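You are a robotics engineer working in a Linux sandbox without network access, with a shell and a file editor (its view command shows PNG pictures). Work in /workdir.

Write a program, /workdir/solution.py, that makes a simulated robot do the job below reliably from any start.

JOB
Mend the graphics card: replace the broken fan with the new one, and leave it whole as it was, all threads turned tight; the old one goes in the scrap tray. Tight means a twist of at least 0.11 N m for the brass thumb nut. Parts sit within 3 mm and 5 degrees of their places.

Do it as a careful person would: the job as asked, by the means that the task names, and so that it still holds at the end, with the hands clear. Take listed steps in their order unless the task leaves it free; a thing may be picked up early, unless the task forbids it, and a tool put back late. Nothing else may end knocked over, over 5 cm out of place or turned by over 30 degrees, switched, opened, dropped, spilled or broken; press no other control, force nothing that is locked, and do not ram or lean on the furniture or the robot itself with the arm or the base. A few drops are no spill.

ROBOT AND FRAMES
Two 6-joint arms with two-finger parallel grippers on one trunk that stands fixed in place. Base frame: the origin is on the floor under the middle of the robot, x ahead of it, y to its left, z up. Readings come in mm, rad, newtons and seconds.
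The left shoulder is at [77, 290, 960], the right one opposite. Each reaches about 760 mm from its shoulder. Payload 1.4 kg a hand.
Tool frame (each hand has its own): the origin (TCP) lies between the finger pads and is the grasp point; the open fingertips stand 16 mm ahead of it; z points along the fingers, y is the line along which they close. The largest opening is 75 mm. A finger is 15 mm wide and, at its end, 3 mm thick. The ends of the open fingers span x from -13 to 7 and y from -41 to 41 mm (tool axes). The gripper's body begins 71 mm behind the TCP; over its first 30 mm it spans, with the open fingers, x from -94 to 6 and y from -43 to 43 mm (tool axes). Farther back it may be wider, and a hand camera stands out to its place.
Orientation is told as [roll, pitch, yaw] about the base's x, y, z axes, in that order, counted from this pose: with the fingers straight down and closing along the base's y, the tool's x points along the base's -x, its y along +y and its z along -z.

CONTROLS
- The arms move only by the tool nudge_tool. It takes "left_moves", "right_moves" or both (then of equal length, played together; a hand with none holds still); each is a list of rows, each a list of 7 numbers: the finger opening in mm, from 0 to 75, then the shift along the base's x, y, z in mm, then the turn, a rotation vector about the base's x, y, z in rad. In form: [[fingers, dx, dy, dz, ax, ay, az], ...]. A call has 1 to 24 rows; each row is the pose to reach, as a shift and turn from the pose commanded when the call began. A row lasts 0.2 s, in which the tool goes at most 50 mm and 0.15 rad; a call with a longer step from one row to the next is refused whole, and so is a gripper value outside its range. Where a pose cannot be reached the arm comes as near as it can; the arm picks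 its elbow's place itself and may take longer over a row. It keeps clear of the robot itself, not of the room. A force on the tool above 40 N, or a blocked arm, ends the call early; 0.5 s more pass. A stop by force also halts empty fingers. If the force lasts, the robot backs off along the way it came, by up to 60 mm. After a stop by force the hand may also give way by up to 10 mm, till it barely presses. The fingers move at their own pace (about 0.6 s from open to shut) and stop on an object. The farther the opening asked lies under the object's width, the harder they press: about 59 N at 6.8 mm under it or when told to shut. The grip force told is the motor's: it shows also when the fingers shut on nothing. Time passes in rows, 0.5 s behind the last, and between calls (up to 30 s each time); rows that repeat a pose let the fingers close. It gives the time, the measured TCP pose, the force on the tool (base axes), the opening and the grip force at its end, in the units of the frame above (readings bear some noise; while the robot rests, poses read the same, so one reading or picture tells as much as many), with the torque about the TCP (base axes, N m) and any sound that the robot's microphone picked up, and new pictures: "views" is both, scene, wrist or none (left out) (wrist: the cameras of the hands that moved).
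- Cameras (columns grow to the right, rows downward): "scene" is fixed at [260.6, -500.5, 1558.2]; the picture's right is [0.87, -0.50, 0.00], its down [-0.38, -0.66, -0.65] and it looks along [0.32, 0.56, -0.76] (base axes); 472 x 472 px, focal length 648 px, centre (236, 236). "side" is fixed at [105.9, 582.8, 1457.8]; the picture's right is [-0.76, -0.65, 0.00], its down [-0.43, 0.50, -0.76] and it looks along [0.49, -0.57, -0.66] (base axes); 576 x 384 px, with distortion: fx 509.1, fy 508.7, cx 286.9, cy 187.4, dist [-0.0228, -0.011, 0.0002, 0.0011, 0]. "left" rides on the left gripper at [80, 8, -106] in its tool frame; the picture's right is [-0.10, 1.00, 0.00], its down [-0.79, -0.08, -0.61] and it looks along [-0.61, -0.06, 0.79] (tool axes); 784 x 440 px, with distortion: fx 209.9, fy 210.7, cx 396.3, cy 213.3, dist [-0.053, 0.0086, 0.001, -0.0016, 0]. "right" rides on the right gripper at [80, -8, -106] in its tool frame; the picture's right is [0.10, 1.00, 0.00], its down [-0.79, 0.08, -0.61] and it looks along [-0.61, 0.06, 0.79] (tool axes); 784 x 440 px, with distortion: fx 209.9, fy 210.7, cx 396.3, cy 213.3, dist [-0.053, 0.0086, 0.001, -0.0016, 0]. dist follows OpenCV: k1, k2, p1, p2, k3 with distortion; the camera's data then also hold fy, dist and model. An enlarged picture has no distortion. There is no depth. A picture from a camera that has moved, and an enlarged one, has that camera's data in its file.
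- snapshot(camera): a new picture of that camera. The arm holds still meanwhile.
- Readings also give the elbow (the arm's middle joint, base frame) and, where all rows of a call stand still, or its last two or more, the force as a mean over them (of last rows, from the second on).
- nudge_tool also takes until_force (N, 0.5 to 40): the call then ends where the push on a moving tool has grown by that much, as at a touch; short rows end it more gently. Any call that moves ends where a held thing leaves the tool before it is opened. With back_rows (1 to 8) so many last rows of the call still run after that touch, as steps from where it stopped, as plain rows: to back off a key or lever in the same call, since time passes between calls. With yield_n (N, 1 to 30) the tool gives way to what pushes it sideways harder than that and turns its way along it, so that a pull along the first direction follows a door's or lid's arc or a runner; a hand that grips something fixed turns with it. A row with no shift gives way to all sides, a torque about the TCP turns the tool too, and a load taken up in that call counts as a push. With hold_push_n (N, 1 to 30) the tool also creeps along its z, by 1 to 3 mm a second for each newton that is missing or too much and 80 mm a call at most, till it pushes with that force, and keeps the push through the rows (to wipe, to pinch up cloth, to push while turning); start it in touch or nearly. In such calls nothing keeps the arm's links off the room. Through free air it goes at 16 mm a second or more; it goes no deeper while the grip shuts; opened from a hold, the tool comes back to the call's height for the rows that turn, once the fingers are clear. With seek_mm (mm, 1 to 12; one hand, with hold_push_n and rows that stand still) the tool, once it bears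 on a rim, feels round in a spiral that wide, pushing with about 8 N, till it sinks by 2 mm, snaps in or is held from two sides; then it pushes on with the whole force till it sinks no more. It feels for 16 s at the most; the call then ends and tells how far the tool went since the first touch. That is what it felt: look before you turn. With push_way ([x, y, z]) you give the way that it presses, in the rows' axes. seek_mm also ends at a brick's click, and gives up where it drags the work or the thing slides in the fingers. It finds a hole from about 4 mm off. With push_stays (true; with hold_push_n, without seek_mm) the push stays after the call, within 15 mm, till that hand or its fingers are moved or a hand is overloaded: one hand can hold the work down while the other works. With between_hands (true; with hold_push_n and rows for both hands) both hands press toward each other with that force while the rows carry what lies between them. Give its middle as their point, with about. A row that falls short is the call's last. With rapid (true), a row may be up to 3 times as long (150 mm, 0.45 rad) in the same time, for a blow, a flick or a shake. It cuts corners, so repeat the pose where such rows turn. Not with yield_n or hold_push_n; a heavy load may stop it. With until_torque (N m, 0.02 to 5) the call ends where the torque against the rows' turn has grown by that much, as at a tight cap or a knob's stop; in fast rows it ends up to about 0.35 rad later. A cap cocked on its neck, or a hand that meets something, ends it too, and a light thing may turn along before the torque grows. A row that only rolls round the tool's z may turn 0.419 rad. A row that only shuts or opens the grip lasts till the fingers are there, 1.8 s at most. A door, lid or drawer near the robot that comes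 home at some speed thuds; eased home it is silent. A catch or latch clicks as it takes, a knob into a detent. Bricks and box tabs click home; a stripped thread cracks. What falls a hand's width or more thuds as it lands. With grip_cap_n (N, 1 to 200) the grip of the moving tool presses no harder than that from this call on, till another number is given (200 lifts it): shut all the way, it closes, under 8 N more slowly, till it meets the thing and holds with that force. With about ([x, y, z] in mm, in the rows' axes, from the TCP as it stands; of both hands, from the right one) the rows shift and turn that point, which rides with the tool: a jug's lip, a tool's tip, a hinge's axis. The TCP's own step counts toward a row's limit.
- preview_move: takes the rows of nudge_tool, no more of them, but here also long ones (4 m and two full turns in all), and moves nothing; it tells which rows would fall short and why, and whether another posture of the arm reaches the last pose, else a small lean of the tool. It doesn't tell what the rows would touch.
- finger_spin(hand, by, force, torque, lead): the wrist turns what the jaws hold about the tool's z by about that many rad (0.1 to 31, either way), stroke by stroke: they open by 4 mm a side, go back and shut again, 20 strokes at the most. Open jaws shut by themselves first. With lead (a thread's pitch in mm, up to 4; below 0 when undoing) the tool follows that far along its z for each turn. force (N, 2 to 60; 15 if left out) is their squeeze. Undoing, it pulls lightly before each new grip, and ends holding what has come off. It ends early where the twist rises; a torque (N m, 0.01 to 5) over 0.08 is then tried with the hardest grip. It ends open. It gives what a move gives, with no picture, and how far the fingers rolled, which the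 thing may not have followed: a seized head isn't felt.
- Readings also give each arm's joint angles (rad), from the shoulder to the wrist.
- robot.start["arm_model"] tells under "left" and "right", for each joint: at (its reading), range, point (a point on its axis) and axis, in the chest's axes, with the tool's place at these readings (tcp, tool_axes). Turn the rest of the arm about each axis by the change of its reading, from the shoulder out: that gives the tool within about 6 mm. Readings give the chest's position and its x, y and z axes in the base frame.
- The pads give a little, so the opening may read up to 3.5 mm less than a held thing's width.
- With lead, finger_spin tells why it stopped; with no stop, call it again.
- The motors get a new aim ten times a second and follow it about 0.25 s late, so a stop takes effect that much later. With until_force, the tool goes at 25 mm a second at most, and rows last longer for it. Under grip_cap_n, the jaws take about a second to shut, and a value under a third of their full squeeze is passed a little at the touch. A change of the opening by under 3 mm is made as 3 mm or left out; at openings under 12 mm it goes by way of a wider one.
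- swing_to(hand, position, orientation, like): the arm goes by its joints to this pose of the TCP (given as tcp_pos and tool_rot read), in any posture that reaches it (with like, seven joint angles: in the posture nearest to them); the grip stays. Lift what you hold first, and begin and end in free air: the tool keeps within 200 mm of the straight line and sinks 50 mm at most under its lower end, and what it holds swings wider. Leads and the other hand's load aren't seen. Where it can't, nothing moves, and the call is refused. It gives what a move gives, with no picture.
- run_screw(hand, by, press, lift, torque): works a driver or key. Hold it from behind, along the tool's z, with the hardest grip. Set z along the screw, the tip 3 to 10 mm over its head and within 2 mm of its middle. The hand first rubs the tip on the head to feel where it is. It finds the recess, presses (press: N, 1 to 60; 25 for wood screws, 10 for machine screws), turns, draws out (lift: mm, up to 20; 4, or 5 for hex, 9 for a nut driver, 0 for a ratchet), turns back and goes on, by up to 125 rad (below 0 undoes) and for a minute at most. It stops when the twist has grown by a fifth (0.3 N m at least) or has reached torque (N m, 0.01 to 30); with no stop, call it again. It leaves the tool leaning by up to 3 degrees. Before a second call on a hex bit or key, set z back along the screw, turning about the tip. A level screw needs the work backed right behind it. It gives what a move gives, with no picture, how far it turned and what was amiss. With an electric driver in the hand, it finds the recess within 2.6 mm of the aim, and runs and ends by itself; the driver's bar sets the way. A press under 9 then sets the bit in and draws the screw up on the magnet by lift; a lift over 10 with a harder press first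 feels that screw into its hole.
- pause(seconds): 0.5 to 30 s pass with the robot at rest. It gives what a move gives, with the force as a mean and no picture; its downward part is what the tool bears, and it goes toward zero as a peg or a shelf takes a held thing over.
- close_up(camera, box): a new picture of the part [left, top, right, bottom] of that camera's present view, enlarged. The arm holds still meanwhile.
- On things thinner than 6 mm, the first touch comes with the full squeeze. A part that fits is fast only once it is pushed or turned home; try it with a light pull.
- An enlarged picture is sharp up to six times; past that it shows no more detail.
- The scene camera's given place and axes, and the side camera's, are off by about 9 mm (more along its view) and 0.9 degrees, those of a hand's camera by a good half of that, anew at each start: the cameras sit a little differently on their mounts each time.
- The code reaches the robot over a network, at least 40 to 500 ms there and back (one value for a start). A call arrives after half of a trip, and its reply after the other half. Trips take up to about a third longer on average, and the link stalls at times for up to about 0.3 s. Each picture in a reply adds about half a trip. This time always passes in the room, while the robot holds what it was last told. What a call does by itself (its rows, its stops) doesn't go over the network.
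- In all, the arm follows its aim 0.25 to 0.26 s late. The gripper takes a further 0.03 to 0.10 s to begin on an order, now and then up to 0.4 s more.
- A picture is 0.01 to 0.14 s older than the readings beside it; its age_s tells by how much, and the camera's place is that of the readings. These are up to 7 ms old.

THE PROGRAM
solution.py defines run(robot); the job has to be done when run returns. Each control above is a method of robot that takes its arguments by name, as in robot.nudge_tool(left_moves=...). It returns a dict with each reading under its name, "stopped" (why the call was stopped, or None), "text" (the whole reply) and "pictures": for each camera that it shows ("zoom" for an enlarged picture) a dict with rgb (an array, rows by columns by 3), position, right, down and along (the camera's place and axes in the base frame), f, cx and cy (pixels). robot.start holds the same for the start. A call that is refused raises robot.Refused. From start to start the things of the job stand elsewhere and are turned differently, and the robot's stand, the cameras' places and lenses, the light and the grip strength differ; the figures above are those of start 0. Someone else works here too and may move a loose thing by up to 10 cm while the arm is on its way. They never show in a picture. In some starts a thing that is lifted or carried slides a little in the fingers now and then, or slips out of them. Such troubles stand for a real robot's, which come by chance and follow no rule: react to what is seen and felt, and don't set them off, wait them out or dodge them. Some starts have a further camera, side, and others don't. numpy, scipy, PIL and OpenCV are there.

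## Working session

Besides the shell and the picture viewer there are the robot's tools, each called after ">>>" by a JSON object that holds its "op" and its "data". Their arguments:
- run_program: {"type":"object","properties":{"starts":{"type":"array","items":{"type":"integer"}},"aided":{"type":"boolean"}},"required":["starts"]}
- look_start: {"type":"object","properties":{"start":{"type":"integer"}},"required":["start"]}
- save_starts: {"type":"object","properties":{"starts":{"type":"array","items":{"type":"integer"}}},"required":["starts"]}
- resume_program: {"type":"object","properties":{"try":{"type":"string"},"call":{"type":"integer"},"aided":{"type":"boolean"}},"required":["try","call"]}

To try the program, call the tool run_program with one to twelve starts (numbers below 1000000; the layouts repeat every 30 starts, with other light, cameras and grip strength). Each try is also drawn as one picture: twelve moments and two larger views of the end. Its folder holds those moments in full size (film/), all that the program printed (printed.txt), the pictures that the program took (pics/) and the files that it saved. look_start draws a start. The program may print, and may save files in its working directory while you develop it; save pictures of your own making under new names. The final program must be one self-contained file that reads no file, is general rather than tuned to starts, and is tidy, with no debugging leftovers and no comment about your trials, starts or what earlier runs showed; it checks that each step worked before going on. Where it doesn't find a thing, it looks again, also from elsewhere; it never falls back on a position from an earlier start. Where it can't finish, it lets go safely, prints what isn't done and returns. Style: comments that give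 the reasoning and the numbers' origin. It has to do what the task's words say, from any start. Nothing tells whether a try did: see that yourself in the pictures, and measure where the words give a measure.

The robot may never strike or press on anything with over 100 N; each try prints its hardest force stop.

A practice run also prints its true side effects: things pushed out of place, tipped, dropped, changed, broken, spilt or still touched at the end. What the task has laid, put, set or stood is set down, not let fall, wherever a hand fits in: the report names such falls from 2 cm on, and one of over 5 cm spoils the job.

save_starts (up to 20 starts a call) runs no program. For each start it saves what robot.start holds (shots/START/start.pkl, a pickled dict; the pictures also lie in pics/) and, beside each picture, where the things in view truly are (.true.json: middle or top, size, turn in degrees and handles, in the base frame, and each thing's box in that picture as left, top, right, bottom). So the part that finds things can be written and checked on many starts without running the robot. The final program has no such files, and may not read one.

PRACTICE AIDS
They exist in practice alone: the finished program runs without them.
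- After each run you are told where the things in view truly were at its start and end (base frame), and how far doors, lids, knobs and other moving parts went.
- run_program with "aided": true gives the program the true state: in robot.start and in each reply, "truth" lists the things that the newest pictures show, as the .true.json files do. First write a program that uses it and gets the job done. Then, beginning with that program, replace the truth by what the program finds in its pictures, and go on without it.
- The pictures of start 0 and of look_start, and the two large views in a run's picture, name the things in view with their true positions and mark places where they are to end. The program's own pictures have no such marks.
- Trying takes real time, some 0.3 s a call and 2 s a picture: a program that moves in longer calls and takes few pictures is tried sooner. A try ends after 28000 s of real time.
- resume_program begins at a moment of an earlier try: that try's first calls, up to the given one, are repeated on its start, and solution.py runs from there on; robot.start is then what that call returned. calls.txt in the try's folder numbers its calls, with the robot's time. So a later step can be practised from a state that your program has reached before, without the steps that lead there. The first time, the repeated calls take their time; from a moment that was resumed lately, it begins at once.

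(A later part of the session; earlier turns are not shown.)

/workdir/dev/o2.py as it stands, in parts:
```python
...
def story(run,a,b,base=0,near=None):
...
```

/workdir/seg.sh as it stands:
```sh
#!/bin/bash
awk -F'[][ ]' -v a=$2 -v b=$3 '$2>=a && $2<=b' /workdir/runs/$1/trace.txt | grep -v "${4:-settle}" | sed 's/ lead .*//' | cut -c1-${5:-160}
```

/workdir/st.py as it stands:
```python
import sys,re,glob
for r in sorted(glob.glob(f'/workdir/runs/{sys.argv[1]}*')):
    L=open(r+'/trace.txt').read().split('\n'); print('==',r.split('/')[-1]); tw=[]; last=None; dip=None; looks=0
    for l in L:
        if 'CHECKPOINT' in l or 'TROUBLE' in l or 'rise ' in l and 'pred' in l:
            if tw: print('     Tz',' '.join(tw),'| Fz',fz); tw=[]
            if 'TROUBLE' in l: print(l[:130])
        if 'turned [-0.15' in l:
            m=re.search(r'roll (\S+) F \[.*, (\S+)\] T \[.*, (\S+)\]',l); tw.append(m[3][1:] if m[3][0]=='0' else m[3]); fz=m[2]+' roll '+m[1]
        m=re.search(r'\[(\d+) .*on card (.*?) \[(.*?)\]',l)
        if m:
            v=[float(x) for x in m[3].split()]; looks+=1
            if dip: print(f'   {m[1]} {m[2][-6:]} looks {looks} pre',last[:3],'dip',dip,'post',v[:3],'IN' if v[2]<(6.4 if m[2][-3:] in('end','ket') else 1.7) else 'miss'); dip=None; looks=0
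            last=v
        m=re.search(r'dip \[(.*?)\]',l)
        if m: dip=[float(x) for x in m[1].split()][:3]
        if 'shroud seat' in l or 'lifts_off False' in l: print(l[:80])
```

>>> {"op": "run_program", "data": {"starts": [61,62,64,66,68,69,70,71], "aided": true}}

```text
start 61: the program ran to its end; ended at 617 s after 338 calls; force stops 0; side effects: none; picture: runs/022_start61/film.png
truly, at the start (base frame, mm): graphics card middle [318.0, 313.0, 760.0], turned -112.0 degrees; blue fan middle [327.0, 330.0, 764.0], turned -112.0 degrees; new fan middle [471.0, 153.0, 745.0], turned 18.0 degrees; fan shroud middle [317.0, 304.0, 763.0], turned -112.0 degrees; brass thumb nut middle [342.0, 366.0, 780.0], turned -112.0 degrees; brass thumb nut middle [292.0, 242.0, 780.0], turned -112.0 degrees; broken fan middle [307.0, 278.0, 764.0], turned -112.0 degrees; scrap tray top [278.0, 51.0, 744.0], turned 89.0 degrees; scrap tray middle [278.0, 51.0, 753.0], turned 89.0 degrees
truly, at the end (base frame, mm): graphics card middle [316.0, 314.0, 760.0], turned -111.0 degrees; blue fan middle [326.0, 331.0, 764.0], turned -111.0 degrees; new fan middle [306.0, 279.0, 764.0], turned 69.0 degrees; fan shroud middle [441.0, 344.0, 749.0], turned -112.0 degrees; brass thumb nut middle [375.0, 429.0, 748.0], turned -76.0 degrees; brass thumb nut middle [287.0, 175.0, 748.0], turned -74.0 degrees; broken fan middle [278.0, 50.0, 749.0], turned 120.0 degrees; scrap tray top [278.0, 51.0, 744.0], turned 89.0 degrees; scrap tray middle [278.0, 51.0, 753.0], turned 89.0 degrees; leaflet middle [706.0, 304.0, 873.0], turned -84.0 degrees
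Trying to fit the shroud: the shroud has moved.
Trying to fit the shroud: the shroud is not seen clearly on the card.
Trying to fit the shroud: the shroud is not seen clearly on the card.
Trying to fit the shroud: the shroud is not seen clearly on the card.
Trying to fit the shroud: the shroud is not seen clearly on the card.
Trying to fit the shroud: the shroud has slid in the fingers.
Not done: fit the shroud; see how the shroud sits; screw on the thumb nut at the card's end; screw on the thumb nut by the bracket; put the card back; take the hands clear
calls 338 sim 617.3 real 930

start 62: the program ran to its end; ended at 504 s after 230 calls; force stops 0; side effects: none; picture: runs/022_start62/film.png
truly, at the start (base frame, mm): graphics card middle [467.0, 124.0, 760.0], turned -96.0 degrees; blue fan middle [472.0, 143.0, 764.0], turned -96.0 degrees; new fan middle [621.0, -97.0, 745.0], turned 156.0 degrees; fan shroud middle [469.0, 115.0, 763.0], turned -96.0 degrees; brass thumb nut middle [476.0, 182.0, 780.0], turned -96.0 degrees; brass thumb nut middle [462.0, 49.0, 780.0], turned -96.0 degrees; broken fan middle [467.0, 87.0, 764.0], turned -96.0 degrees; scrap tray top [440.0, -205.0, 744.0], turned -64.0 degrees; scrap tray middle [440.0, -205.0, 753.0], turned -64.0 degrees
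truly, at the end (base frame, mm): graphics card middle [443.0, 138.0, 760.0], turned -96.0 degrees; blue fan middle [449.0, 157.0, 764.0], turned -96.0 degrees; new fan middle [621.0, -97.0, 745.0], turned 156.0 degrees; fan shroud middle [526.0, 291.0, 749.0], turned -66.0 degrees; brass thumb nut middle [455.0, 275.0, 748.0], turned -83.0 degrees; brass thumb nut middle [410.0, -9.0, 748.0], turned -103.0 degrees; broken fan middle [451.0, -200.0, 749.0], turned -151.0 degrees; scrap tray top [440.0, -205.0, 744.0], turned -64.0 degrees; scrap tray middle [440.0, -205.0, 753.0], turned -64.0 degrees
Trying to fit the new fan: the new fan is out of reach.
Trying to fit the new fan: the new fan is out of reach.
Trying to fit the new fan: the new fan is out of reach.
Trying to fit the new fan: the new fan is out of reach.
Trying to fit the new fan: the new fan is out of reach.
Trying to fit the new fan: the new fan is out of reach.
Not done: fit the new fan; fit the shroud; see how the shroud sits; screw on the thumb nut at the card's end; screw on the thumb nut by the bracket; put the card back; take the hands clear
calls 230 sim 503.8 real 777

start 64: the program ran to its end; ended at 510 s after 236 calls; force stops 0; side effects: none; picture: runs/022_start64/film.png
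truly, at the start (base frame, mm): graphics card middle [466.0, 129.0, 760.0], turned -45.0 degrees; blue fan middle [454.0, 145.0, 764.0], turned -45.0 degrees; new fan middle [634.0, 107.0, 745.0], turned 177.0 degrees; fan shroud middle [474.0, 125.0, 763.0], turned -45.0 degrees; brass thumb nut middle [426.0, 172.0, 780.0], turned -45.0 degrees; brass thumb nut middle [522.0, 78.0, 780.0], turned -45.0 degrees; broken fan middle [494.0, 105.0, 764.0], turned -45.0 degrees; scrap tray top [438.0, -153.0, 744.0], turned 23.0 degrees; scrap tray middle [438.0, -153.0, 753.0], turned 23.0 degrees
truly, at the end (base frame, mm): graphics card middle [437.0, 126.0, 760.0], turned -88.0 degrees; blue fan middle [439.0, 145.0, 764.0], turned -88.0 degrees; new fan middle [634.0, 107.0, 745.0], turned 177.0 degrees; fan shroud middle [535.0, 234.0, 749.0], turned -57.0 degrees; brass thumb nut middle [432.0, 262.0, 748.0], turned -119.0 degrees; brass thumb nut middle [414.0, -21.0, 748.0], turned -18.0 degrees; broken fan middle [441.0, -152.0, 749.0], turned -149.0 degrees; scrap tray top [438.0, -153.0, 744.0], turned 23.0 degrees; scrap tray middle [438.0, -153.0, 753.0], turned 23.0 degrees
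Trying to fit the new fan: the new fan is out of reach.
Trying to fit the new fan: the new fan is out of reach.
Trying to fit the new fan: the new fan is out of reach.
Trying to fit the new fan: the new fan is out of reach.
Trying to fit the new fan: the new fan is out of reach.
Trying to fit the new fan: the new fan is out of reach.
Not done: fit the new fan; fit the shroud; see how the shroud sits; screw on the thumb nut at the card's end; screw on the thumb nut by the bracket; put the card back; take the hands clear
calls 236 sim 509.4 real 796

start 66: the program ran to its end; ended at 531 s after 233 calls; force stops 0; side effects: none; picture: runs/022_start66/film.png
truly, at the start (base frame, mm): graphics card middle [447.0, 171.0, 760.0], turned -130.0 degrees; blue fan middle [462.0, 183.0, 764.0], turned -130.0 degrees; new fan middle [596.0, 174.0, 745.0], turned -16.0 degrees; fan shroud middle [444.0, 162.0, 763.0], turned -130.0 degrees; brass thumb nut middle [487.0, 213.0, 780.0], turned -130.0 degrees; brass thumb nut middle [401.0, 111.0, 780.0], turned -130.0 degrees; broken fan middle [426.0, 141.0, 764.0], turned -130.0 degrees; scrap tray top [558.0, -62.0, 744.0], turned -63.0 degrees; scrap tray middle [558.0, -62.0, 753.0], turned -63.0 degrees
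truly, at the end (base frame, mm): graphics card middle [507.0, 157.0, 760.0], turned -54.0 degrees; blue fan middle [499.0, 175.0, 764.0], turned -54.0 degrees; new fan middle [626.0, 346.0, 745.0], turned -15.0 degrees; fan shroud middle [515.0, 152.0, 763.0], turned -55.0 degrees; brass thumb nut middle [405.0, 164.0, 748.0], turned -96.0 degrees; brass thumb nut middle [361.0, 58.0, 748.0], turned -110.0 degrees; broken fan middle [531.0, 129.0, 764.0], turned -54.0 degrees; scrap tray top [558.0, -62.0, 744.0], turned -63.0 degrees
Trying to take off the thumb nut by the bracket: the card is not where it was.
Trying to take off the thumb nut by the bracket: the card has moved.
Trying to take off the thumb nut by the bracket: the thumb nut by the bracket is not seen clearly on the card.
Trying to take off the thumb nut by the bracket: the thumb nut by the bracket is not on its stud.
Trying to take off the shroud: the card is not where it was.
Trying to take off the shroud: the shroud is out of reach.
Trying to take off the shroud: the shroud is out of reach.
Trying to take off the shroud: the shroud is out of reach.
Trying to take off the shroud: the shroud is out of reach.
Trying to take off the shroud: the shroud is out of reach.
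Not done: take off the shroud; put the broken fan in the scrap tray; fit the new fan; fit the shroud; see how the shroud sits; screw on the thumb nut at the card's end; screw on the thumb nut by the bracket; put the card back; take the hands clear
calls 233 sim 531.2 real 842

start 68: the program ran to its end; ended at 1047 s after 511 calls; force stops 1, the hardest at 40 N; side effects: none; picture: runs/022_start68/film.png
truly, at the start (base frame, mm): graphics card middle [437.0, 266.0, 760.0], turned -148.0 degrees; blue fan middle [455.0, 274.0, 764.0], turned -148.0 degrees; new fan middle [385.0, 103.0, 745.0], turned 176.0 degrees; fan shroud middle [431.0, 259.0, 763.0], turned -148.0 degrees; brass thumb nut middle [488.0, 294.0, 780.0], turned -148.0 degrees; brass thumb nut middle [374.0, 223.0, 780.0], turned -148.0 degrees; broken fan middle [407.0, 244.0, 764.0], turned -148.0 degrees; scrap tray top [564.0, 50.0, 744.0], turned 168.0 degrees; scrap tray middle [564.0, 50.0, 753.0], turned 168.0 degrees
truly, at the end (base frame, mm): graphics card middle [432.0, 259.0, 760.0], turned -156.0 degrees; blue fan middle [450.0, 264.0, 764.0], turned -156.0 degrees; new fan middle [399.0, 241.0, 764.0], turned -156.0 degrees; fan shroud middle [425.0, 252.0, 763.0], turned -157.0 degrees; brass thumb nut middle [486.0, 280.0, 780.0], turned 139.0 degrees; brass thumb nut middle [364.0, 225.0, 780.0], turned 86.0 degrees; broken fan middle [566.0, 48.0, 749.0], turned 150.0 degrees; scrap tray top [564.0, 50.0, 744.0], turned 168.0 degrees
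Trying to screw on the thumb nut by the bracket: the left arm stopped: stopped in row 1 (left hand): the force on the tool passed its limit at 40 N (the readings are from after the stop); the commanded pose is now the measured one.
The fan is replaced, both nuts are tight, and the broken fan is in the scrap tray.
calls 511 sim 1047.2 real 1565

start 69: the program ran to its end; ended at 1106 s after 514 calls; force stops 0; side effects: none; picture: runs/022_start69/film.png
truly, at the start (base frame, mm): graphics card middle [461.0, 43.0, 760.0], turned -105.0 degrees; blue fan middle [469.0, 60.0, 764.0], turned -105.0 degrees; new fan middle [300.0, 151.0, 745.0], turned -157.0 degrees; fan shroud middle [462.0, 33.0, 763.0], turned -105.0 degrees; brass thumb nut middle [480.0, 98.0, 780.0], turned -105.0 degrees; brass thumb nut middle [444.0, -31.0, 780.0], turned -105.0 degrees; broken fan middle [455.0, 6.0, 764.0], turned -105.0 degrees; scrap tray top [651.0, -57.0, 744.0], turned -45.0 degrees; scrap tray middle [651.0, -57.0, 753.0], turned -45.0 degrees; leaflet middle [600.0, 364.0, 873.0], turned -38.0 degrees
truly, at the end (base frame, mm): graphics card middle [444.0, 47.0, 760.0], turned -107.0 degrees; blue fan middle [453.0, 64.0, 764.0], turned -107.0 degrees; new fan middle [437.0, 11.0, 764.0], turned 163.0 degrees; fan shroud middle [445.0, 38.0, 763.0], turned -107.0 degrees; brass thumb nut middle [464.0, 102.0, 780.0], turned -18.0 degrees; brass thumb nut middle [425.0, -26.0, 780.0], turned -163.0 degrees; broken fan middle [650.0, -56.0, 749.0], turned -153.0 degrees; scrap tray top [651.0, -57.0, 744.0], turned -45.0 degrees; leaflet middle [600.0, 364.0, 873.0], turned -38.0 degrees
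The fan is replaced, both nuts are tight, and the broken fan is in the scrap tray.
calls 514 sim 1105.3 real 1598

start 70: the program ran to its end; ended at 1028 s after 597 calls; force stops 0; side effects: none; picture: runs/022_start70/film.png
truly, at the start (base frame, mm): graphics card middle [544.0, 103.0, 760.0], turned -67.0 degrees; blue fan middle [539.0, 122.0, 764.0], turned -67.0 degrees; new fan middle [365.0, -101.0, 745.0], turned 7.0 degrees; fan shroud middle [550.0, 96.0, 763.0], turned -67.0 degrees; brass thumb nut middle [523.0, 157.0, 780.0], turned -67.0 degrees; brass thumb nut middle [577.0, 34.0, 780.0], turned -67.0 degrees; broken fan middle [561.0, 70.0, 764.0], turned -67.0 degrees; scrap tray top [570.0, -150.0, 744.0], turned -90.0 degrees; scrap tray middle [570.0, -150.0, 753.0], turned -90.0 degrees
truly, at the end (base frame, mm): graphics card middle [539.0, 106.0, 760.0], turned -66.0 degrees; blue fan middle [535.0, 125.0, 764.0], turned -66.0 degrees; new fan middle [557.0, 74.0, 764.0], turned 114.0 degrees; fan shroud middle [546.0, 99.0, 763.0], turned -66.0 degrees; brass thumb nut middle [519.0, 160.0, 780.0], turned -20.0 degrees; brass thumb nut middle [573.0, 38.0, 780.0], turned -63.0 degrees; broken fan middle [579.0, -148.0, 749.0], turned -148.0 degrees; scrap tray top [570.0, -150.0, 744.0], turned -90.0 degrees; scrap tray middle [570.0, -150.0, 753.0], turned -90.0 degrees
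Trying to fit the shroud: the shroud is not seen clearly on the card.
The fan is replaced, both nuts are tight, and the broken fan is in the scrap tray.
calls 597 sim 1027.9 real 1501

start 71: the program ran to its end; ended at 1093 s after 593 calls; force stops 0; side effects: none; picture: runs/022_start71/film.png
truly, at the start (base frame, mm): graphics card middle [534.0, 263.0, 760.0], turned -155.0 degrees; blue fan middle [552.0, 268.0, 764.0], turned -155.0 degrees; new fan middle [543.0, 55.0, 745.0], turned 121.0 degrees; fan shroud middle [527.0, 257.0, 763.0], turned -155.0 degrees; brass thumb nut middle [588.0, 284.0, 780.0], turned -155.0 degrees; brass thumb nut middle [466.0, 229.0, 780.0], turned -155.0 degrees; broken fan middle [502.0, 245.0, 764.0], turned -155.0 degrees; scrap tray top [423.0, -82.0, 744.0], turned -67.0 degrees; scrap tray middle [423.0, -82.0, 753.0], turned -67.0 degrees
truly, at the end (base frame, mm): graphics card middle [539.0, 263.0, 760.0], turned -154.0 degrees; blue fan middle [557.0, 269.0, 764.0], turned -154.0 degrees; new fan middle [507.0, 245.0, 764.0], turned -154.0 degrees; fan shroud middle [533.0, 256.0, 763.0], turned -155.0 degrees; brass thumb nut middle [593.0, 286.0, 780.0], turned -106.0 degrees; brass thumb nut middle [472.0, 228.0, 780.0], turned 151.0 degrees; broken fan middle [430.0, -62.0, 749.0], turned 120.0 degrees; scrap tray top [430.0, -60.0, 744.0], turned -63.0 degrees; scrap tray middle [430.0, -60.0, 753.0], turned -63.0 degrees
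Trying to put the broken fan in the scrap tray: something is in the way of the broken fan.
Trying to put the broken fan in the scrap tray: something is in the way of the broken fan.
Trying to put the broken fan in the scrap tray: the broken fan is not where it was.
The fan is replaced, both nuts are tight, and the broken fan is in the scrap tray.
calls 593 sim 1093.1 real 1636
```

```bash
cd /workdir; sed -i "s/or 'rise ' in l and 'pred' in l/or 'rise pred' in l/" st.py; python3 st.py 022 | grep -v "out of reach" | cut -c1-150; grep -n "TROUBLE" runs/022_start66/trace.txt | head -3
```

```text
== 022_start61
   223 ew fan looks 8 pre [-0.7, 1.3, 9.5] dip [-3.6, -0.3, -7.0] post [0.3, -0.3, 0.7] IN
[231 445.3] TROUBLE the shroud has moved
[246 468.6] TROUBLE the shroud is not seen clearly on the card
[264 497.4] TROUBLE the shroud is not seen clearly on the card
[289 533.1] TROUBLE the shroud is not seen clearly on the card
[307 561.8] TROUBLE the shroud is not seen clearly on the card
[330 596.5] TROUBLE the shroud has slid in the fingers
== 022_start62
== 022_start64
== 022_start66
[157 375.8]   lifts_off False
[171 392.0] TROUBLE the card is not where it was
[182 421.0] TROUBLE the card has moved
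[191 442.4] TROUBLE the thumb nut by the bracket is not seen clearly on the card
[197 455.0] TROUBLE the thumb nut by the bracket is not on its stud
[226 500.5] TROUBLE the card is not where it was
== 022_start68
   218 ew fan looks 6 pre [-0.9, 1.3, 10.3] dip [-2.2, -0.0, -4.8] post [0.5, -0.2, 0.6] IN
   252 shroud looks 7 pre [-1.1, 0.4, 12.8] dip [-1.9, 0.1, -3.6] post [0.5, -0.9, 0.1] IN
[257 542.9]   shroud seat [ 0.6 -0.6 -0.   0.  -0.   0.2]
   288 's end looks 8 pre [-0.8, 1.8, 10.7] dip [-1.6, 1.0, -5.3] post [-0.2, 0.2, 5.4] IN
     Tz .07 .06 .09 | Fz 7.1 roll -1.98
     Tz .09 .09 .09 .1 .07 .11 .09 .08 .13 .19 .25 .3 | Fz 7.7 roll 0.25
   388 racket looks 10 pre [-0.5, 1.0, 11.5] dip [-2.0, 0.0, -3.3] post [1.0, -0.0, 7.6] miss
   396 racket looks 3 pre [-0.4, 0.5, 10.2] dip [-1.6, 0.0, -4.0] post [0.4, 0.1, 7.6] miss
   403 racket looks 3 pre [-0.7, 0.1, 11.0] dip [-1.5, 0.0, -4.1] post [-0.4, -1.5, 4.4] IN
[450 926.9] TROUBLE the left arm stopped: stopped in row 1 (left hand): the force on the tool passed its limit at 40 N (the readin
     Tz .06 .08 .05 .07 .08 .05 .04 .06 .05 .04 .06 | Fz 2.9 roll -1.98
     Tz .1 .05 .06 .08 .06 .05 .05 .03 .03 .05 .09 .04 .06 .06 .1 .11 .13 .19 .23 .32 | Fz 2.7 roll -0.93
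== 022_start69
   247 ew fan looks 7 pre [0.6, 0.3, 8.8] dip [-1.4, 1.1, -5.8] post [0.3, -0.5, 0.9] IN
   282 shroud looks 7 pre [0.7, 1.5, 14.0] dip [-2.4, 1.8, -7.1] post [0.5, -0.5, -0.3] IN
[287 622.0]   shroud seat [-0.2  0.   0.   0.   0.  -0.3]
   319 's end looks 8 pre [0.7, 0.7, 10.2] dip [-1.0, 0.7, -4.3] post [0.2, 0.1, 4.5] IN
     Tz .08 .05 .08 .05 .09 .06 .08 .09 .07 .07 | Fz 3.2 roll -1.87
     Tz .11 .08 .09 .07 .12 .12 .14 .14 .23 .32 | Fz 5.3 roll 0.57
   427 racket looks 6 pre [0.0, 1.3, 10.2] dip [-2.1, 0.7, -5.4] post [-0.3, -0.1, 3.9] IN
     Tz .06 .1 .05 .08 .09 .09 .04 .02 .05 .08 .08 .08 .1 .14 .17 .24 .29 | Fz 4.6 roll -1.61
== 022_start70
   296 ew fan looks 8 pre [0.6, 0.5, 9.5] dip [-1.1, 0.8, -3.6] post [-0.0, 0.2, 1.5] IN
   327 shroud looks 8 pre [0.6, 1.3, 12.8] dip [-1.7, 1.2, -3.8] post [0.7, -0.3, -0.2] IN
[331 578.2] TROUBLE the shroud is not seen clearly on the card
   355 shroud looks 5 pre [0.2, 0.9, 12.1] dip [-1.8, 1.3, -4.0] post [0.2, 0.0, 0.1] IN
[360 611.3]   shroud seat [ 0.2  0.2  0.   0.  -0.   0.3]
   388 's end looks 8 pre [0.3, 0.6, 11.0] dip [-0.5, 0.3, -2.0] post [0.4, -0.1, 4.5] IN
     Tz .07 .08 .06 .06 .08 .06 .14 .11 .12 | Fz 3.0 roll -1.85
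     Tz .07 .11 .11 .11 .13 .21 .31 | Fz 4.6 roll 1.04
   503 racket looks 7 pre [-0.0, 1.9, 11.5] dip [-0.4, 0.3, -4.5] post [0.1, 1.0, 7.4] miss
   514 racket looks 4 pre [-0.1, 0.6, 10.2] dip [-1.4, 0.5, -5.8] post [-0.1, -0.4, 4.3] IN
     Tz .12 .05 .06 .07 .1 .1 .05 .08 .08 .07 .15 .12 .21 .23 .28 | Fz 3.8 roll -1.49
== 022_start71
[187 386.0]   lifts_off False
[233 473.2] TROUBLE something is in the way of the broken fan
[255 509.5] TROUBLE the broken fan is not where it was
   319 ew fan looks 4 pre [0.2, 0.6, 9.1] dip [-1.9, -0.1, -3.6] post [-0.1, 0.2, 0.8] IN
   359 shroud looks 11 pre [-0.8, 1.3, 12.3] dip [-0.7, -0.1, -1.6] post [-0.4, -0.0, 1.0] IN
[364 667.4]   shroud seat [-0.1 -0.4  0.  -0.  -0.   0.4]
   399 's end looks 10 pre [0.4, 0.9, 9.9] dip [-1.9, 0.5, -4.0] post [0.3, -0.0, 4.7] IN
     Tz .08 .06 .11 .07 .07 .07 .07 | Fz 3.4 roll -1.93
     Tz .06 .09 .07 .08 .14 .2 .19 .25 .34 | Fz 5.0 roll 0.74
   495 racket looks 6 pre [-0.8, 1.1, 10.3] dip [-1.1, -0.2, -2.0] post [0.3, -0.5, 2.2] IN
     Tz .07 .08 .11 .07 .12 .07 .08 .08 .07 .09 .1 .11 .11 .12 .12 | Fz 2.4 roll -1.89
     Tz .13 .13 .19 .29 .21 .28 | Fz 4.1 roll 1.2
145:[171 392.0] TROUBLE the card is not where it was
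158:[182 421.0] TROUBLE the card has moved
166:[191 442.4] TROUBLE the thumb nut by the bracket is not seen clearly on the card
```

```bash
cd /workdir; ./seg.sh 022_start66 143 172 "settle\|fit " 170 | tail -22; python3 - <<'P'
exec(open('dev/o2.py').read())
story('022_start66',146,168)
P
```

```text
[144 340.5]    rise pred 4.07 stud [476.6 215.2] yaw [-128.5    0.5] cd [ 3.2 -4. ] truth@144 [482, 219, 784, 138, 0] [361, 58, 748, -110, 0]
[145 345.6]    turned [3.99] rise 4.58 roll 2.0 F [5.9, 2.2, -0.9] T [-0.03, -0.22, -0.08] gap 14.5
[150 355.0]    rise pred 4.58 stud [477.4 215.8] yaw [-128.6    0.3] cd [ 2.7 -4. ] truth@150 [482, 220, 784, 2, 0] [361, 58, 748, -110, 0]
[151 360.1]    turned [3.99] rise 5.09 roll 2.0 F [5.8, 2.3, -0.6] T [0.02, -0.22, -0.07] gap 14.5
[157 375.8]   lifts_off False
[164 387.0]    rise pred 5.09 stud [472.7 219.9] yaw [-125.4    0.3] cd [ 4. -4.] truth@164 [477, 223, 785, -144, 0] [361, 58, 748, -110, 0]
[165 392.0]    turned [4.01] rise 5.1 roll 1.97 F [7.0, 0.5, -1.2] T [0.02, 0.05, -0.4] gap 14.3
[171 392.0]   scan left card True [472.5 283.5 772.   93.5   0. ] truth@171 [476, 286, 763, 94, 0]
[171 392.0] TROUBLE the card is not where it was
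146 21r 350.8 [480.4 218.2 793.3] q7 -1.892 gap 34.4 F [1.0, -0.6, 1.7] Tz 0.07 | nut [482, 220, 784] 2/0 card [443, 176, 760] -128/0  []
148  1r 352.4 [480.6 218.6 796.1] q7 -1.894 gap 34.4 F [3.8, -1.7, -2.5] Tz 0.02 | nut [482, 220, 784] 2/0 card [443, 176, 760] -128/0  []
149  1r 353.4 [481.4 217.9 799.5] q7 -1.88 gap 34.4 F [4.3, -1.2, -3.2] Tz -0.03 | nut [482, 220, 784] 2/0 card [443, 176, 760] -128/0  []
150  3r 355.0 [480.8 217.8 799. ] q7 -1.876 gap 14.5 F [2.1, -1.3, 0.3] Tz -0.05 | nut [482, 220, 784] 2/0 card [443, 176, 760] -128/0  []
151 21r 360.1 [483.5 217.7 801.6] q7 1.918 gap 14.5 F [5.8, 2.3, -0.6] Tz -0.07 | nut [482, 219, 786] -129/1 card [443, 176, 761] -128/1  []
153 11r 363.6 [480.5 218.4 802.9] q7 1.93 gap 14.5 F [0.4, 1.6, -8.0] Tz 0.0 | nut [480, 220, 787] -128/2 card [442, 176, 762] -127/2  []
154 17r 367.9 [477.1 217.4 810.4] q7 1.92 gap 14.5 F [0.9, 0.0, -8.1] Tz 0.06 | nut [476, 219, 794] -129/5 card [440, 175, 767] -125/5  []
155 15r 371.7 [477.1 220.8 812.7] q7 1.913 gap 14.5 F [1.6, -0.4, -7.2] Tz 0.03 | nut [476, 220, 796] -129/6 card [439, 176, 769] -124/6  []
157 13r 375.8 [479.7 222.6 799.9] q7 1.922 gap 14.5 F [2.3, 0.7, 6.9] Tz 0.03 | nut [478, 223, 786] -126/1 card [441, 177, 761] -125/1  []
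158 20r 380.8 [480.3 215.9 795.6] q7 -1.892 gap 33.6 F [-1.8, -0.7, 2.2] Tz 0.01 | nut [478, 223, 785] -144/0 card [441, 178, 760] -125/0  []
160  1r 382.4 [473.8 222.1 793.1] q7 -1.887 gap 33.6 F [7.1, -1.3, -2.7] Tz -0.05 | nut [478, 223, 785] -144/0 card [441, 178, 760] -125/0  []
161  1r 383.4 [478.5 221.  798.6] q7 -1.876 gap 33.6 F [3.3, -0.8, -3.2] Tz -0.03 | nut [478, 223, 785] -144/0 card [441, 178, 760] -125/0  []
162  1r 384.4 [475.2 222.3 795.7] q7 -1.874 gap 33.6 F [4.0, -0.5, -0.6] Tz 0.0 | nut [478, 223, 785] -144/0 card [441, 178, 760] -125/0  []
163  1r 385.4 [475.9 221.5 796.4] q7 -1.89 gap 33.6 F [5.3, -0.8, -2.3] Tz 0.03 | nut [478, 223, 785] -144/0 card [441, 178, 760] -125/0  []
164  3r 387.0 [476.2 221.9 795.9] q7 -1.892 gap 14.3 F [2.0, -1.3, 0.1] Tz 0.02 | nut [477, 223, 785] -144/0 card [441, 178, 760] -125/0  []
165 21r 392.0 [482.7 219.1 797.1] q7 1.883 gap 14.3 F [7.0, 0.5, -1.2] Tz -0.4 | nut [482, 219, 785] 82/0 card [480, 277, 760] 94/0  []
```

```bash
cd /workdir && ls && wc src/*.py && cat src/00_geom.py src/10_vision.py
```

```text
b.sh
dev
ed.py
f.sh
lay.py
m.png
m1.png
m2.png
mont.py
overview.txt
pics
runs
seg.sh
shots
solution.py
src
src_c5
src_old
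st.py
start0
t1.py
t10.py
t11.py
t12.py
t13.py
t2.py
t3.py
t4.py
t5.py
t6.py
t7.py
t8.py
t9.py
   87   281  2197 src/00_geom.py
  235  1707 12044 src/10_vision.py
  227  1496 10249 src/15_things.py
  358  2084 17140 src/20_arm.py
   87   611  4882 src/30_table.py
  349  2377 18960 src/40_hands.py
  372  2109 18094 src/50_job.py
 1715 10665 83566 total
import contextlib
import copy
import functools
import itertools

import cv2
import numpy as np

DEG = np.pi / 180


# ---------------------------------------------------------------- geometry
# Poses are 4 x 4 matrices, lengths are in mm and angles in rad.

def rot(vector):
    return cv2.Rodrigues(np.asarray(vector, float))[0]


def rotvec(matrix):
    spin = np.array([matrix[2, 1] - matrix[1, 2], matrix[0, 2] - matrix[2, 0],
                     matrix[1, 0] - matrix[0, 1]]) / 2
    sine, cosine = np.linalg.norm(spin), (np.trace(matrix) - 1) / 2
    if sine < 1e-6:
        return spin if cosine > 0 else cv2.Rodrigues(np.ascontiguousarray(matrix))[0].ravel()
    return spin / sine * np.arctan2(sine, cosine)


def frame(matrix=None, place=(0, 0, 0)):
    pose = np.eye(4)
    pose[:3, 3] = place
    if matrix is not None:
        pose[:3, :3] = matrix
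    return pose


def at(x=0.0, y=0.0, z=0.0, yaw=0.0):
    return frame(rot([0, 0, yaw]), (x, y, z))


def inv(pose):
    return frame(pose[:3, :3].T, -pose[:3, :3].T @ pose[:3, 3])


def apply(pose, points):
    return np.asarray(points, float) @ pose[:3, :3].T + pose[:3, 3]


def twist(six):
    return frame(rot(six[3:]), six[:3])


def untwist(pose):
    return np.r_[pose[:3, 3], rotvec(pose[:3, :3])]


def gap_between(goal, pose):
    """Shift and turn, in base axes, that take pose to goal."""
    return np.r_[goal[:3, 3] - pose[:3, 3], rotvec(goal[:3, :3] @ pose[:3, :3].T)]


def yaw_of(pose):
    return np.arctan2(pose[1, 0], pose[0, 0])


def tilt_of(pose):
    return np.arccos(np.clip(pose[2, 2], -1, 1))


def wrap(angle, period=2 * np.pi):
    return (angle + period / 2) % period - period / 2


def level(pose, z=None):
    """The same place and heading, lying flat."""
    return at(pose[0, 3], pose[1, 3], pose[2, 3] if z is None else z, yaw_of(pose))


def corners(low, high):
    return np.array(list(itertools.product(*zip(low, high))), float)


def jacobian(function, steps):
    value = function(np.zeros(len(steps)))
    return value, np.stack([(function(d) - value) / d.sum() for d in np.diag(steps)], 1)


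DOWN = frame(np.diag([-1.0, 1.0, -1.0]))  # fingers down, closing along y, camera on the -x side


# ---------------------------------------------------------------- fitting outlines to pictures

class View:
    """A picture with its camera, and a mask of what is known to be hidden in it."""

    def __init__(self, picture):
        self.rgb = picture["rgb"]
        self.image = cv2.GaussianBlur(self.rgb.astype(np.float32), (0, 0), 0.7)
        self.height, self.width = self.rgb.shape[:2]
        self.focal = np.array([picture["f"], picture.get("fy", picture["f"])])
        self.centre = np.array([picture["cx"], picture["cy"]]) - 0.5  # counted from pixel middles
        self.distortion = picture.get("dist")
        u, _, v = np.linalg.svd(np.c_[picture["right"], picture["down"], picture["along"]])
        self.pose = frame(u @ v, picture["position"])
        self.hidden = np.zeros((self.height, self.width), np.float32)

    def project(self, points):
        """Pixels of points given in the camera's frame."""
        flat = points[..., :2] / np.maximum(points[..., 2:], 1e-3)
        if self.distortion is not None:
            k1, k2, p1, p2, k3 = self.distortion
            x, y = flat[..., 0], flat[..., 1]
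            r = np.minimum(x * x + y * y, 6)  # the lens model holds only about as far as the picture
            gain = 1 + r * (k1 + r * (k2 + r * k3))
            flat = np.stack([x * gain + 2 * p1 * x * y + p2 * (r + 2 * x * x),
                             y * gain + p1 * (r + 2 * y * y) + 2 * p2 * x * y], -1)
        return flat * self.focal + self.centre

    def sample(self, spots, image):
        grid = spots.reshape(len(spots), -1, 2).astype(np.float32)
        values = cv2.remap(image, grid, None, cv2.INTER_LINEAR, borderMode=cv2.BORDER_REPLICATE)
        return values.reshape(spots.shape[:-1] + image.shape[2:])

    def shows(self, points):
        """Which points (camera frame) lie in the picture and are not hidden."""
        spots = self.project(points)
        inside = (spots > 3).all(-1) & (spots < [self.width - 4, self.height - 4]).all(-1)
        return inside & (points[..., 2] > 20) & (self.sample(spots[..., None, :], self.hidden)[..., 0] < 0.5)

    def area(self, outline, convex=False):
        """The pixels inside an outline (camera frame), or inside the hull of these points."""
        spots = np.clip(self.project(outline), -2e4, 2e4).round().astype(np.int32)
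        return cv2.fillPoly(np.zeros_like(self.hidden), [cv2.convexHull(spots) if convex else spots], 1.0)

    def without(self, area):
        """This view with an area hidden, and the 3 pixels round it that its blur reaches."""
        view = copy.copy(self)
        view.hidden = np.maximum(self.hidden, cv2.dilate(area, np.ones((7, 7))))
        return view


class Edges:
    """Points on a thing's edges: each with its tangent, the way from the edge's bright side to
    its dark side, and the mix of colour channels in which that is so."""

    def __init__(self, points, tangents, darker, colour):
        self.points = np.array(points, float)
        self.tangents, self.darker, self.colour = (
            np.broadcast_to(np.array(a, float), self.points.shape) for a in (tangents, darker, colour))

    def parts(self):
        return self.points, self.tangents, self.darker, self.colour

    def __add__(self, other):
        return Edges(*(np.r_[a, b] for a, b in zip(self.parts(), other.parts())))

    def __getitem__(self, which):
        return Edges(*(a[which] for a in self.parts()))

    def moved(self, pose):
        turn = pose[:3, :3].T
        return Edges(apply(pose, self.points), self.tangents @ turn, self.darker @ turn, self.colour)

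    def in_picture(self, view):
        """Pixels of these edges (camera frame) and their normals, bright to dark."""
        spots = view.project(self.points)
        along = view.project(self.points + 0.1 * self.tangents) - spots
        normals = np.c_[-along[:, 1], along[:, 0]] / (np.linalg.norm(along, axis=1)[:, None] + 1e-12)
        side = np.sum(normals * (view.project(self.points + 0.1 * self.darker) - spots), 1)
        return spots, normals * np.where(side < 0, -1, 1)[:, None]


def joined(edges):
    edges = list(edges)
    return sum(edges[1:], edges[0])


def segment(a, b, darker, colour, spacing=2.0):
    a, b = np.array(a, float), np.array(b, float)
    length = np.linalg.norm(b - a)
    count = max(1, round(length / spacing))
    return Edges(a + np.outer((np.arange(count) + 0.5) / count, b - a), (b - a) / length, darker, colour)


def ring(centre, radius, outward, colour, count, towards=0.0, half=np.pi):
    """A level circle, or the arc round one heading; outward is 1 where its outside is the
    darker side, else -1."""
    angles = towards + half * ((2 * np.arange(count) + 1) / count - 1)
    radial = np.c_[np.cos(angles), np.sin(angles), 0 * angles]
    return Edges(centre + radius * radial, np.cross([0, 0, 1], radial), outward * radial, colour)


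def box_sides(eye, a, b, corner, outward, colour, spacing=2.0):
    """The straight parts of a box's top rim (half sides a and b): those whose wall is turned
    away from the eye, and those whose wall faces it."""
    rim = joined(segment([corner - a, s * b, 0], [a - corner, s * b, 0], [0, s, 0], colour, spacing)
                 + segment([s * a, corner - b, 0], [s * a, b - corner, 0], [s, 0, 0], colour, spacing)
                 for s in (1, -1))
    facing = np.sum((eye - rim.points) * rim.darker, 1) > 0
    rim.darker = outward * rim.darker
    return rim[~facing], rim[facing]


def blocked(eye, points, low, high):
    """Which points a box hides from the eye."""
    way = np.where(abs(eye - points) < 1e-9, 1e-9, eye - points)
    a, b = (low - points) / way, (high - points) / way
    return np.maximum(np.minimum(a, b).max(1), 0) < np.minimum(np.maximum(a, b).min(1), 1)


def match_edges(view, edges, reach):
    """Search reach pixels to both sides of each edge point (camera frame) for a step of the
    right sense. Gives the normals, the places found, and which were found and are in view."""
    spots, normals = edges.in_picture(view)
    offsets = np.arange(-reach - 1, reach + 1.01, 0.5)
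    probes = spots[:, None] + offsets[:, None] * normals[:, None]
    along = normals[:, None, ::-1] * [1, -1]
    profile = sum(view.sample(probes + k * along, view.image) for k in (-1.5, 0, 1.5)) / 3
    profile = np.einsum("nsc,nc->ns", profile, edges.colour)
    drop, offsets = profile[:, :-2] - profile[:, 2:], offsets[1:-1]
    middle = drop[:, 1:-1]
    score = np.sqrt(np.maximum(middle, 0)) * np.exp(-0.5 * (offsets[1:-1] / reach) ** 2)
    score *= (middle >= drop[:, :-2]) & (middle > drop[:, 2:])
    peak = score.argmax(1) + 1
    a, b, c = (drop[np.arange(len(peak)), peak + k] for k in (-1, 0, 1))
    offset = offsets[peak] + 0.5 * np.clip(0.5 * (a - c) / np.minimum(a - 2 * b + c, -1e-6), -1, 1)
    found = spots + offset[:, None] * normals
    shown = view.shows(edges.points)
    # Under 3 grey levels a pixel, a step is not told from the cameras' grain.
    good = shown & (score.max(1) > 0) & (b > 3) & (view.sample(found[:, None], view.hidden)[:, 0] < 0.5)
    return normals, found, good, shown


class Fit:
    """A thing's pose in the camera's frame, refined on the edges that model(eye) gives for an
    eye at that place in the thing's frame. spread is how far the prior may be off."""

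    def __init__(self, view, model, pose, spread, reaches, prior=None):
        prior = pose if prior is None else prior
        belief = np.diag(1 / np.array(spread, float) ** 2)
        for reach in reaches:
            edges = model(inv(pose)[:3, 3])
            normals, found, good, shown = match_edges(view, edges.moved(pose), reach)

            def misses(step):
                return np.sum((view.project(apply(pose @ twist(step), edges.points)) - found) * normals, 1)

            for share in (1.0, 0.7, 0.5, 0.4):  # Tukey weights, ever narrower
                miss, slopes = jacobian(misses, [0.01] * 3 + [1e-4] * 3)
                width = max(1.0, reach * share)
                weights = good * np.maximum(0, 1 - (miss / width) ** 2) ** 2 / (0.5 * width) ** 2
                sureness = slopes.T @ (slopes * weights[:, None]) + belief
                pull = slopes.T @ (weights * miss) + belief @ untwist(inv(prior) @ pose)
                pose = pose @ twist(-np.linalg.solve(sureness, pull))
        self.pose, self.edges, self.shown = pose, edges, shown
        self.agreed = good & (abs(misses(np.zeros(6))) < 1.0)
        self.count = self.agreed.sum()
        self.share = self.count / max(1, shown.sum())
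        self.doubt = np.sqrt(np.diag(np.linalg.inv(sureness)))


def search(view, model, guesses, spread, span, step, keep=3):
    """The best fit within span of any of these poses (camera frame).

    Each guess is slid over a grid in its own plane; the few places where the blurred picture's
    gradients suit its edges best are then refined."""
    pixels = step * view.focal[0] / np.linalg.norm(guesses[0][:3, 3])
    blur = max(1.0, 0.6 * pixels)
    soft = cv2.GaussianBlur(view.image, (0, 0), blur)
    usable = np.pad(1 - view.hidden[1:-1, 1:-1], 1)[..., None] * np.float32(blur / 8)
    slopes = [cv2.Sobel(soft, -1, 1 - k, k) * usable for k in (0, 1)]
    ticks = np.arange(-span, span + 0.01, step)
    shifts = np.array([[x, y, 0] for x in ticks for y in ticks])
    peaks = []
    for guess in guesses:
        edges = model(inv(guess)[:3, 3])
        edges = edges[::max(1, len(edges.points) // 100)].moved(guess)
        normals = edges.in_picture(view)[1]
        spots = view.project(edges.points + (shifts @ guess[:3, :3].T)[:, None])
        drop = -sum(np.einsum("snc,nc->sn", view.sample(spots, slopes[k]), normals[:, k, None] * edges.colour)
                    for k in (0, 1))
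        scores = np.tanh(drop / 8).mean(1).reshape(len(ticks), -1).astype(np.float32)
        for k in np.flatnonzero(scores >= cv2.dilate(scores, np.ones((5, 5)))):
            peaks.append((scores.flat[k], guess @ at(*shifts[k])))
    peaks.sort(key=lambda peak: -peak[0])
    reaches = [max(2, k * pixels) for k in (2.0, 1.3, 0.8, 0.4, 0, 0)]
    return max((Fit(view, model, pose, spread, reaches) for _, pose in peaks[:keep]), key=lambda fit: fit.count)


RED, BLUE, GREY = (1, 0, 0), (0, 0, 1), (1 / 3, 1 / 3, 1 / 3)

# A finger's outline as its camera sees it, in the tool's frame with y counted from the pad:
# down the outer edge, over the tip and back up the pad's far edge. Triangulated from pictures at
# several openings; the tip is 11 mm wide and 16 mm ahead of the TCP.
FINGER_TIP = 16
FINGER = np.array([[5.6, 19.4, -39.6], [5.5, 7.64, -11.3], [5.33, 3.08, 15.0], [5.8, 1.9, 15.68],
                   [5.2, 0, 16], [-5.47, 0, 16], [-18.14, 0, 2.2], [-34.33, 1.1, -15.6]])


def finger_outlines(gap):
    whole = np.r_[[[6, 38, -105], [6, 38, -70], [6, 26, -50]], FINGER, [[-90, 2, -71], [-90, 0, -110]]]
    body = np.array([[-90, -90, -71], [-90, 90, -71], [6, 90, -71], [6, 90, -110], [6, -90, -110], [6, -90, -71]])
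    return [whole * [1, s, 1] + [0, s * gap / 2, 0] for s in (1, -1)] + [body]


def finger_edges(gap):
    edges = []
    for s in (1, -1):
        points = FINGER * [1, s, 1] + [0, s * gap / 2, 0]
        for i, darker in ((0, -s), (1, -s), (4, s), (5, s), (6, s)):
            edges.append(segment(points[i], points[i + 1], [0, darker, 0], GREY, 1.7)[1:-1])
        edges.append(Edges([points[3]] * 4, [0, 1, 0], [0, 0, -1], GREY))
    return joined(edges)


def hand_points(gap):
    """Points on the hand's underside, in the tool's frame: the fingers, and the body with the
    camera. The body's size is as told; the camera's housing ends at x = 97 and z = -93."""
    outline = np.r_[FINGER, [[-62, 5, -43], [-10, 10, -16]]]
    fingers = np.concatenate([outline * [1, s, 1] + [0, s * gap / 2, 0] for s in (1, -1)])
    body = [[x, y, -71] for x in (-94, -44, 6) for y in (-60, -30, 0, 30, 60)]
    camera = [[x, y, z] for x, z in ((35, -90), (65, -90), (97, -93), (105, -125)) for y in (-32, 0, 32)]
    return fingers, np.array(body + camera, float)
```

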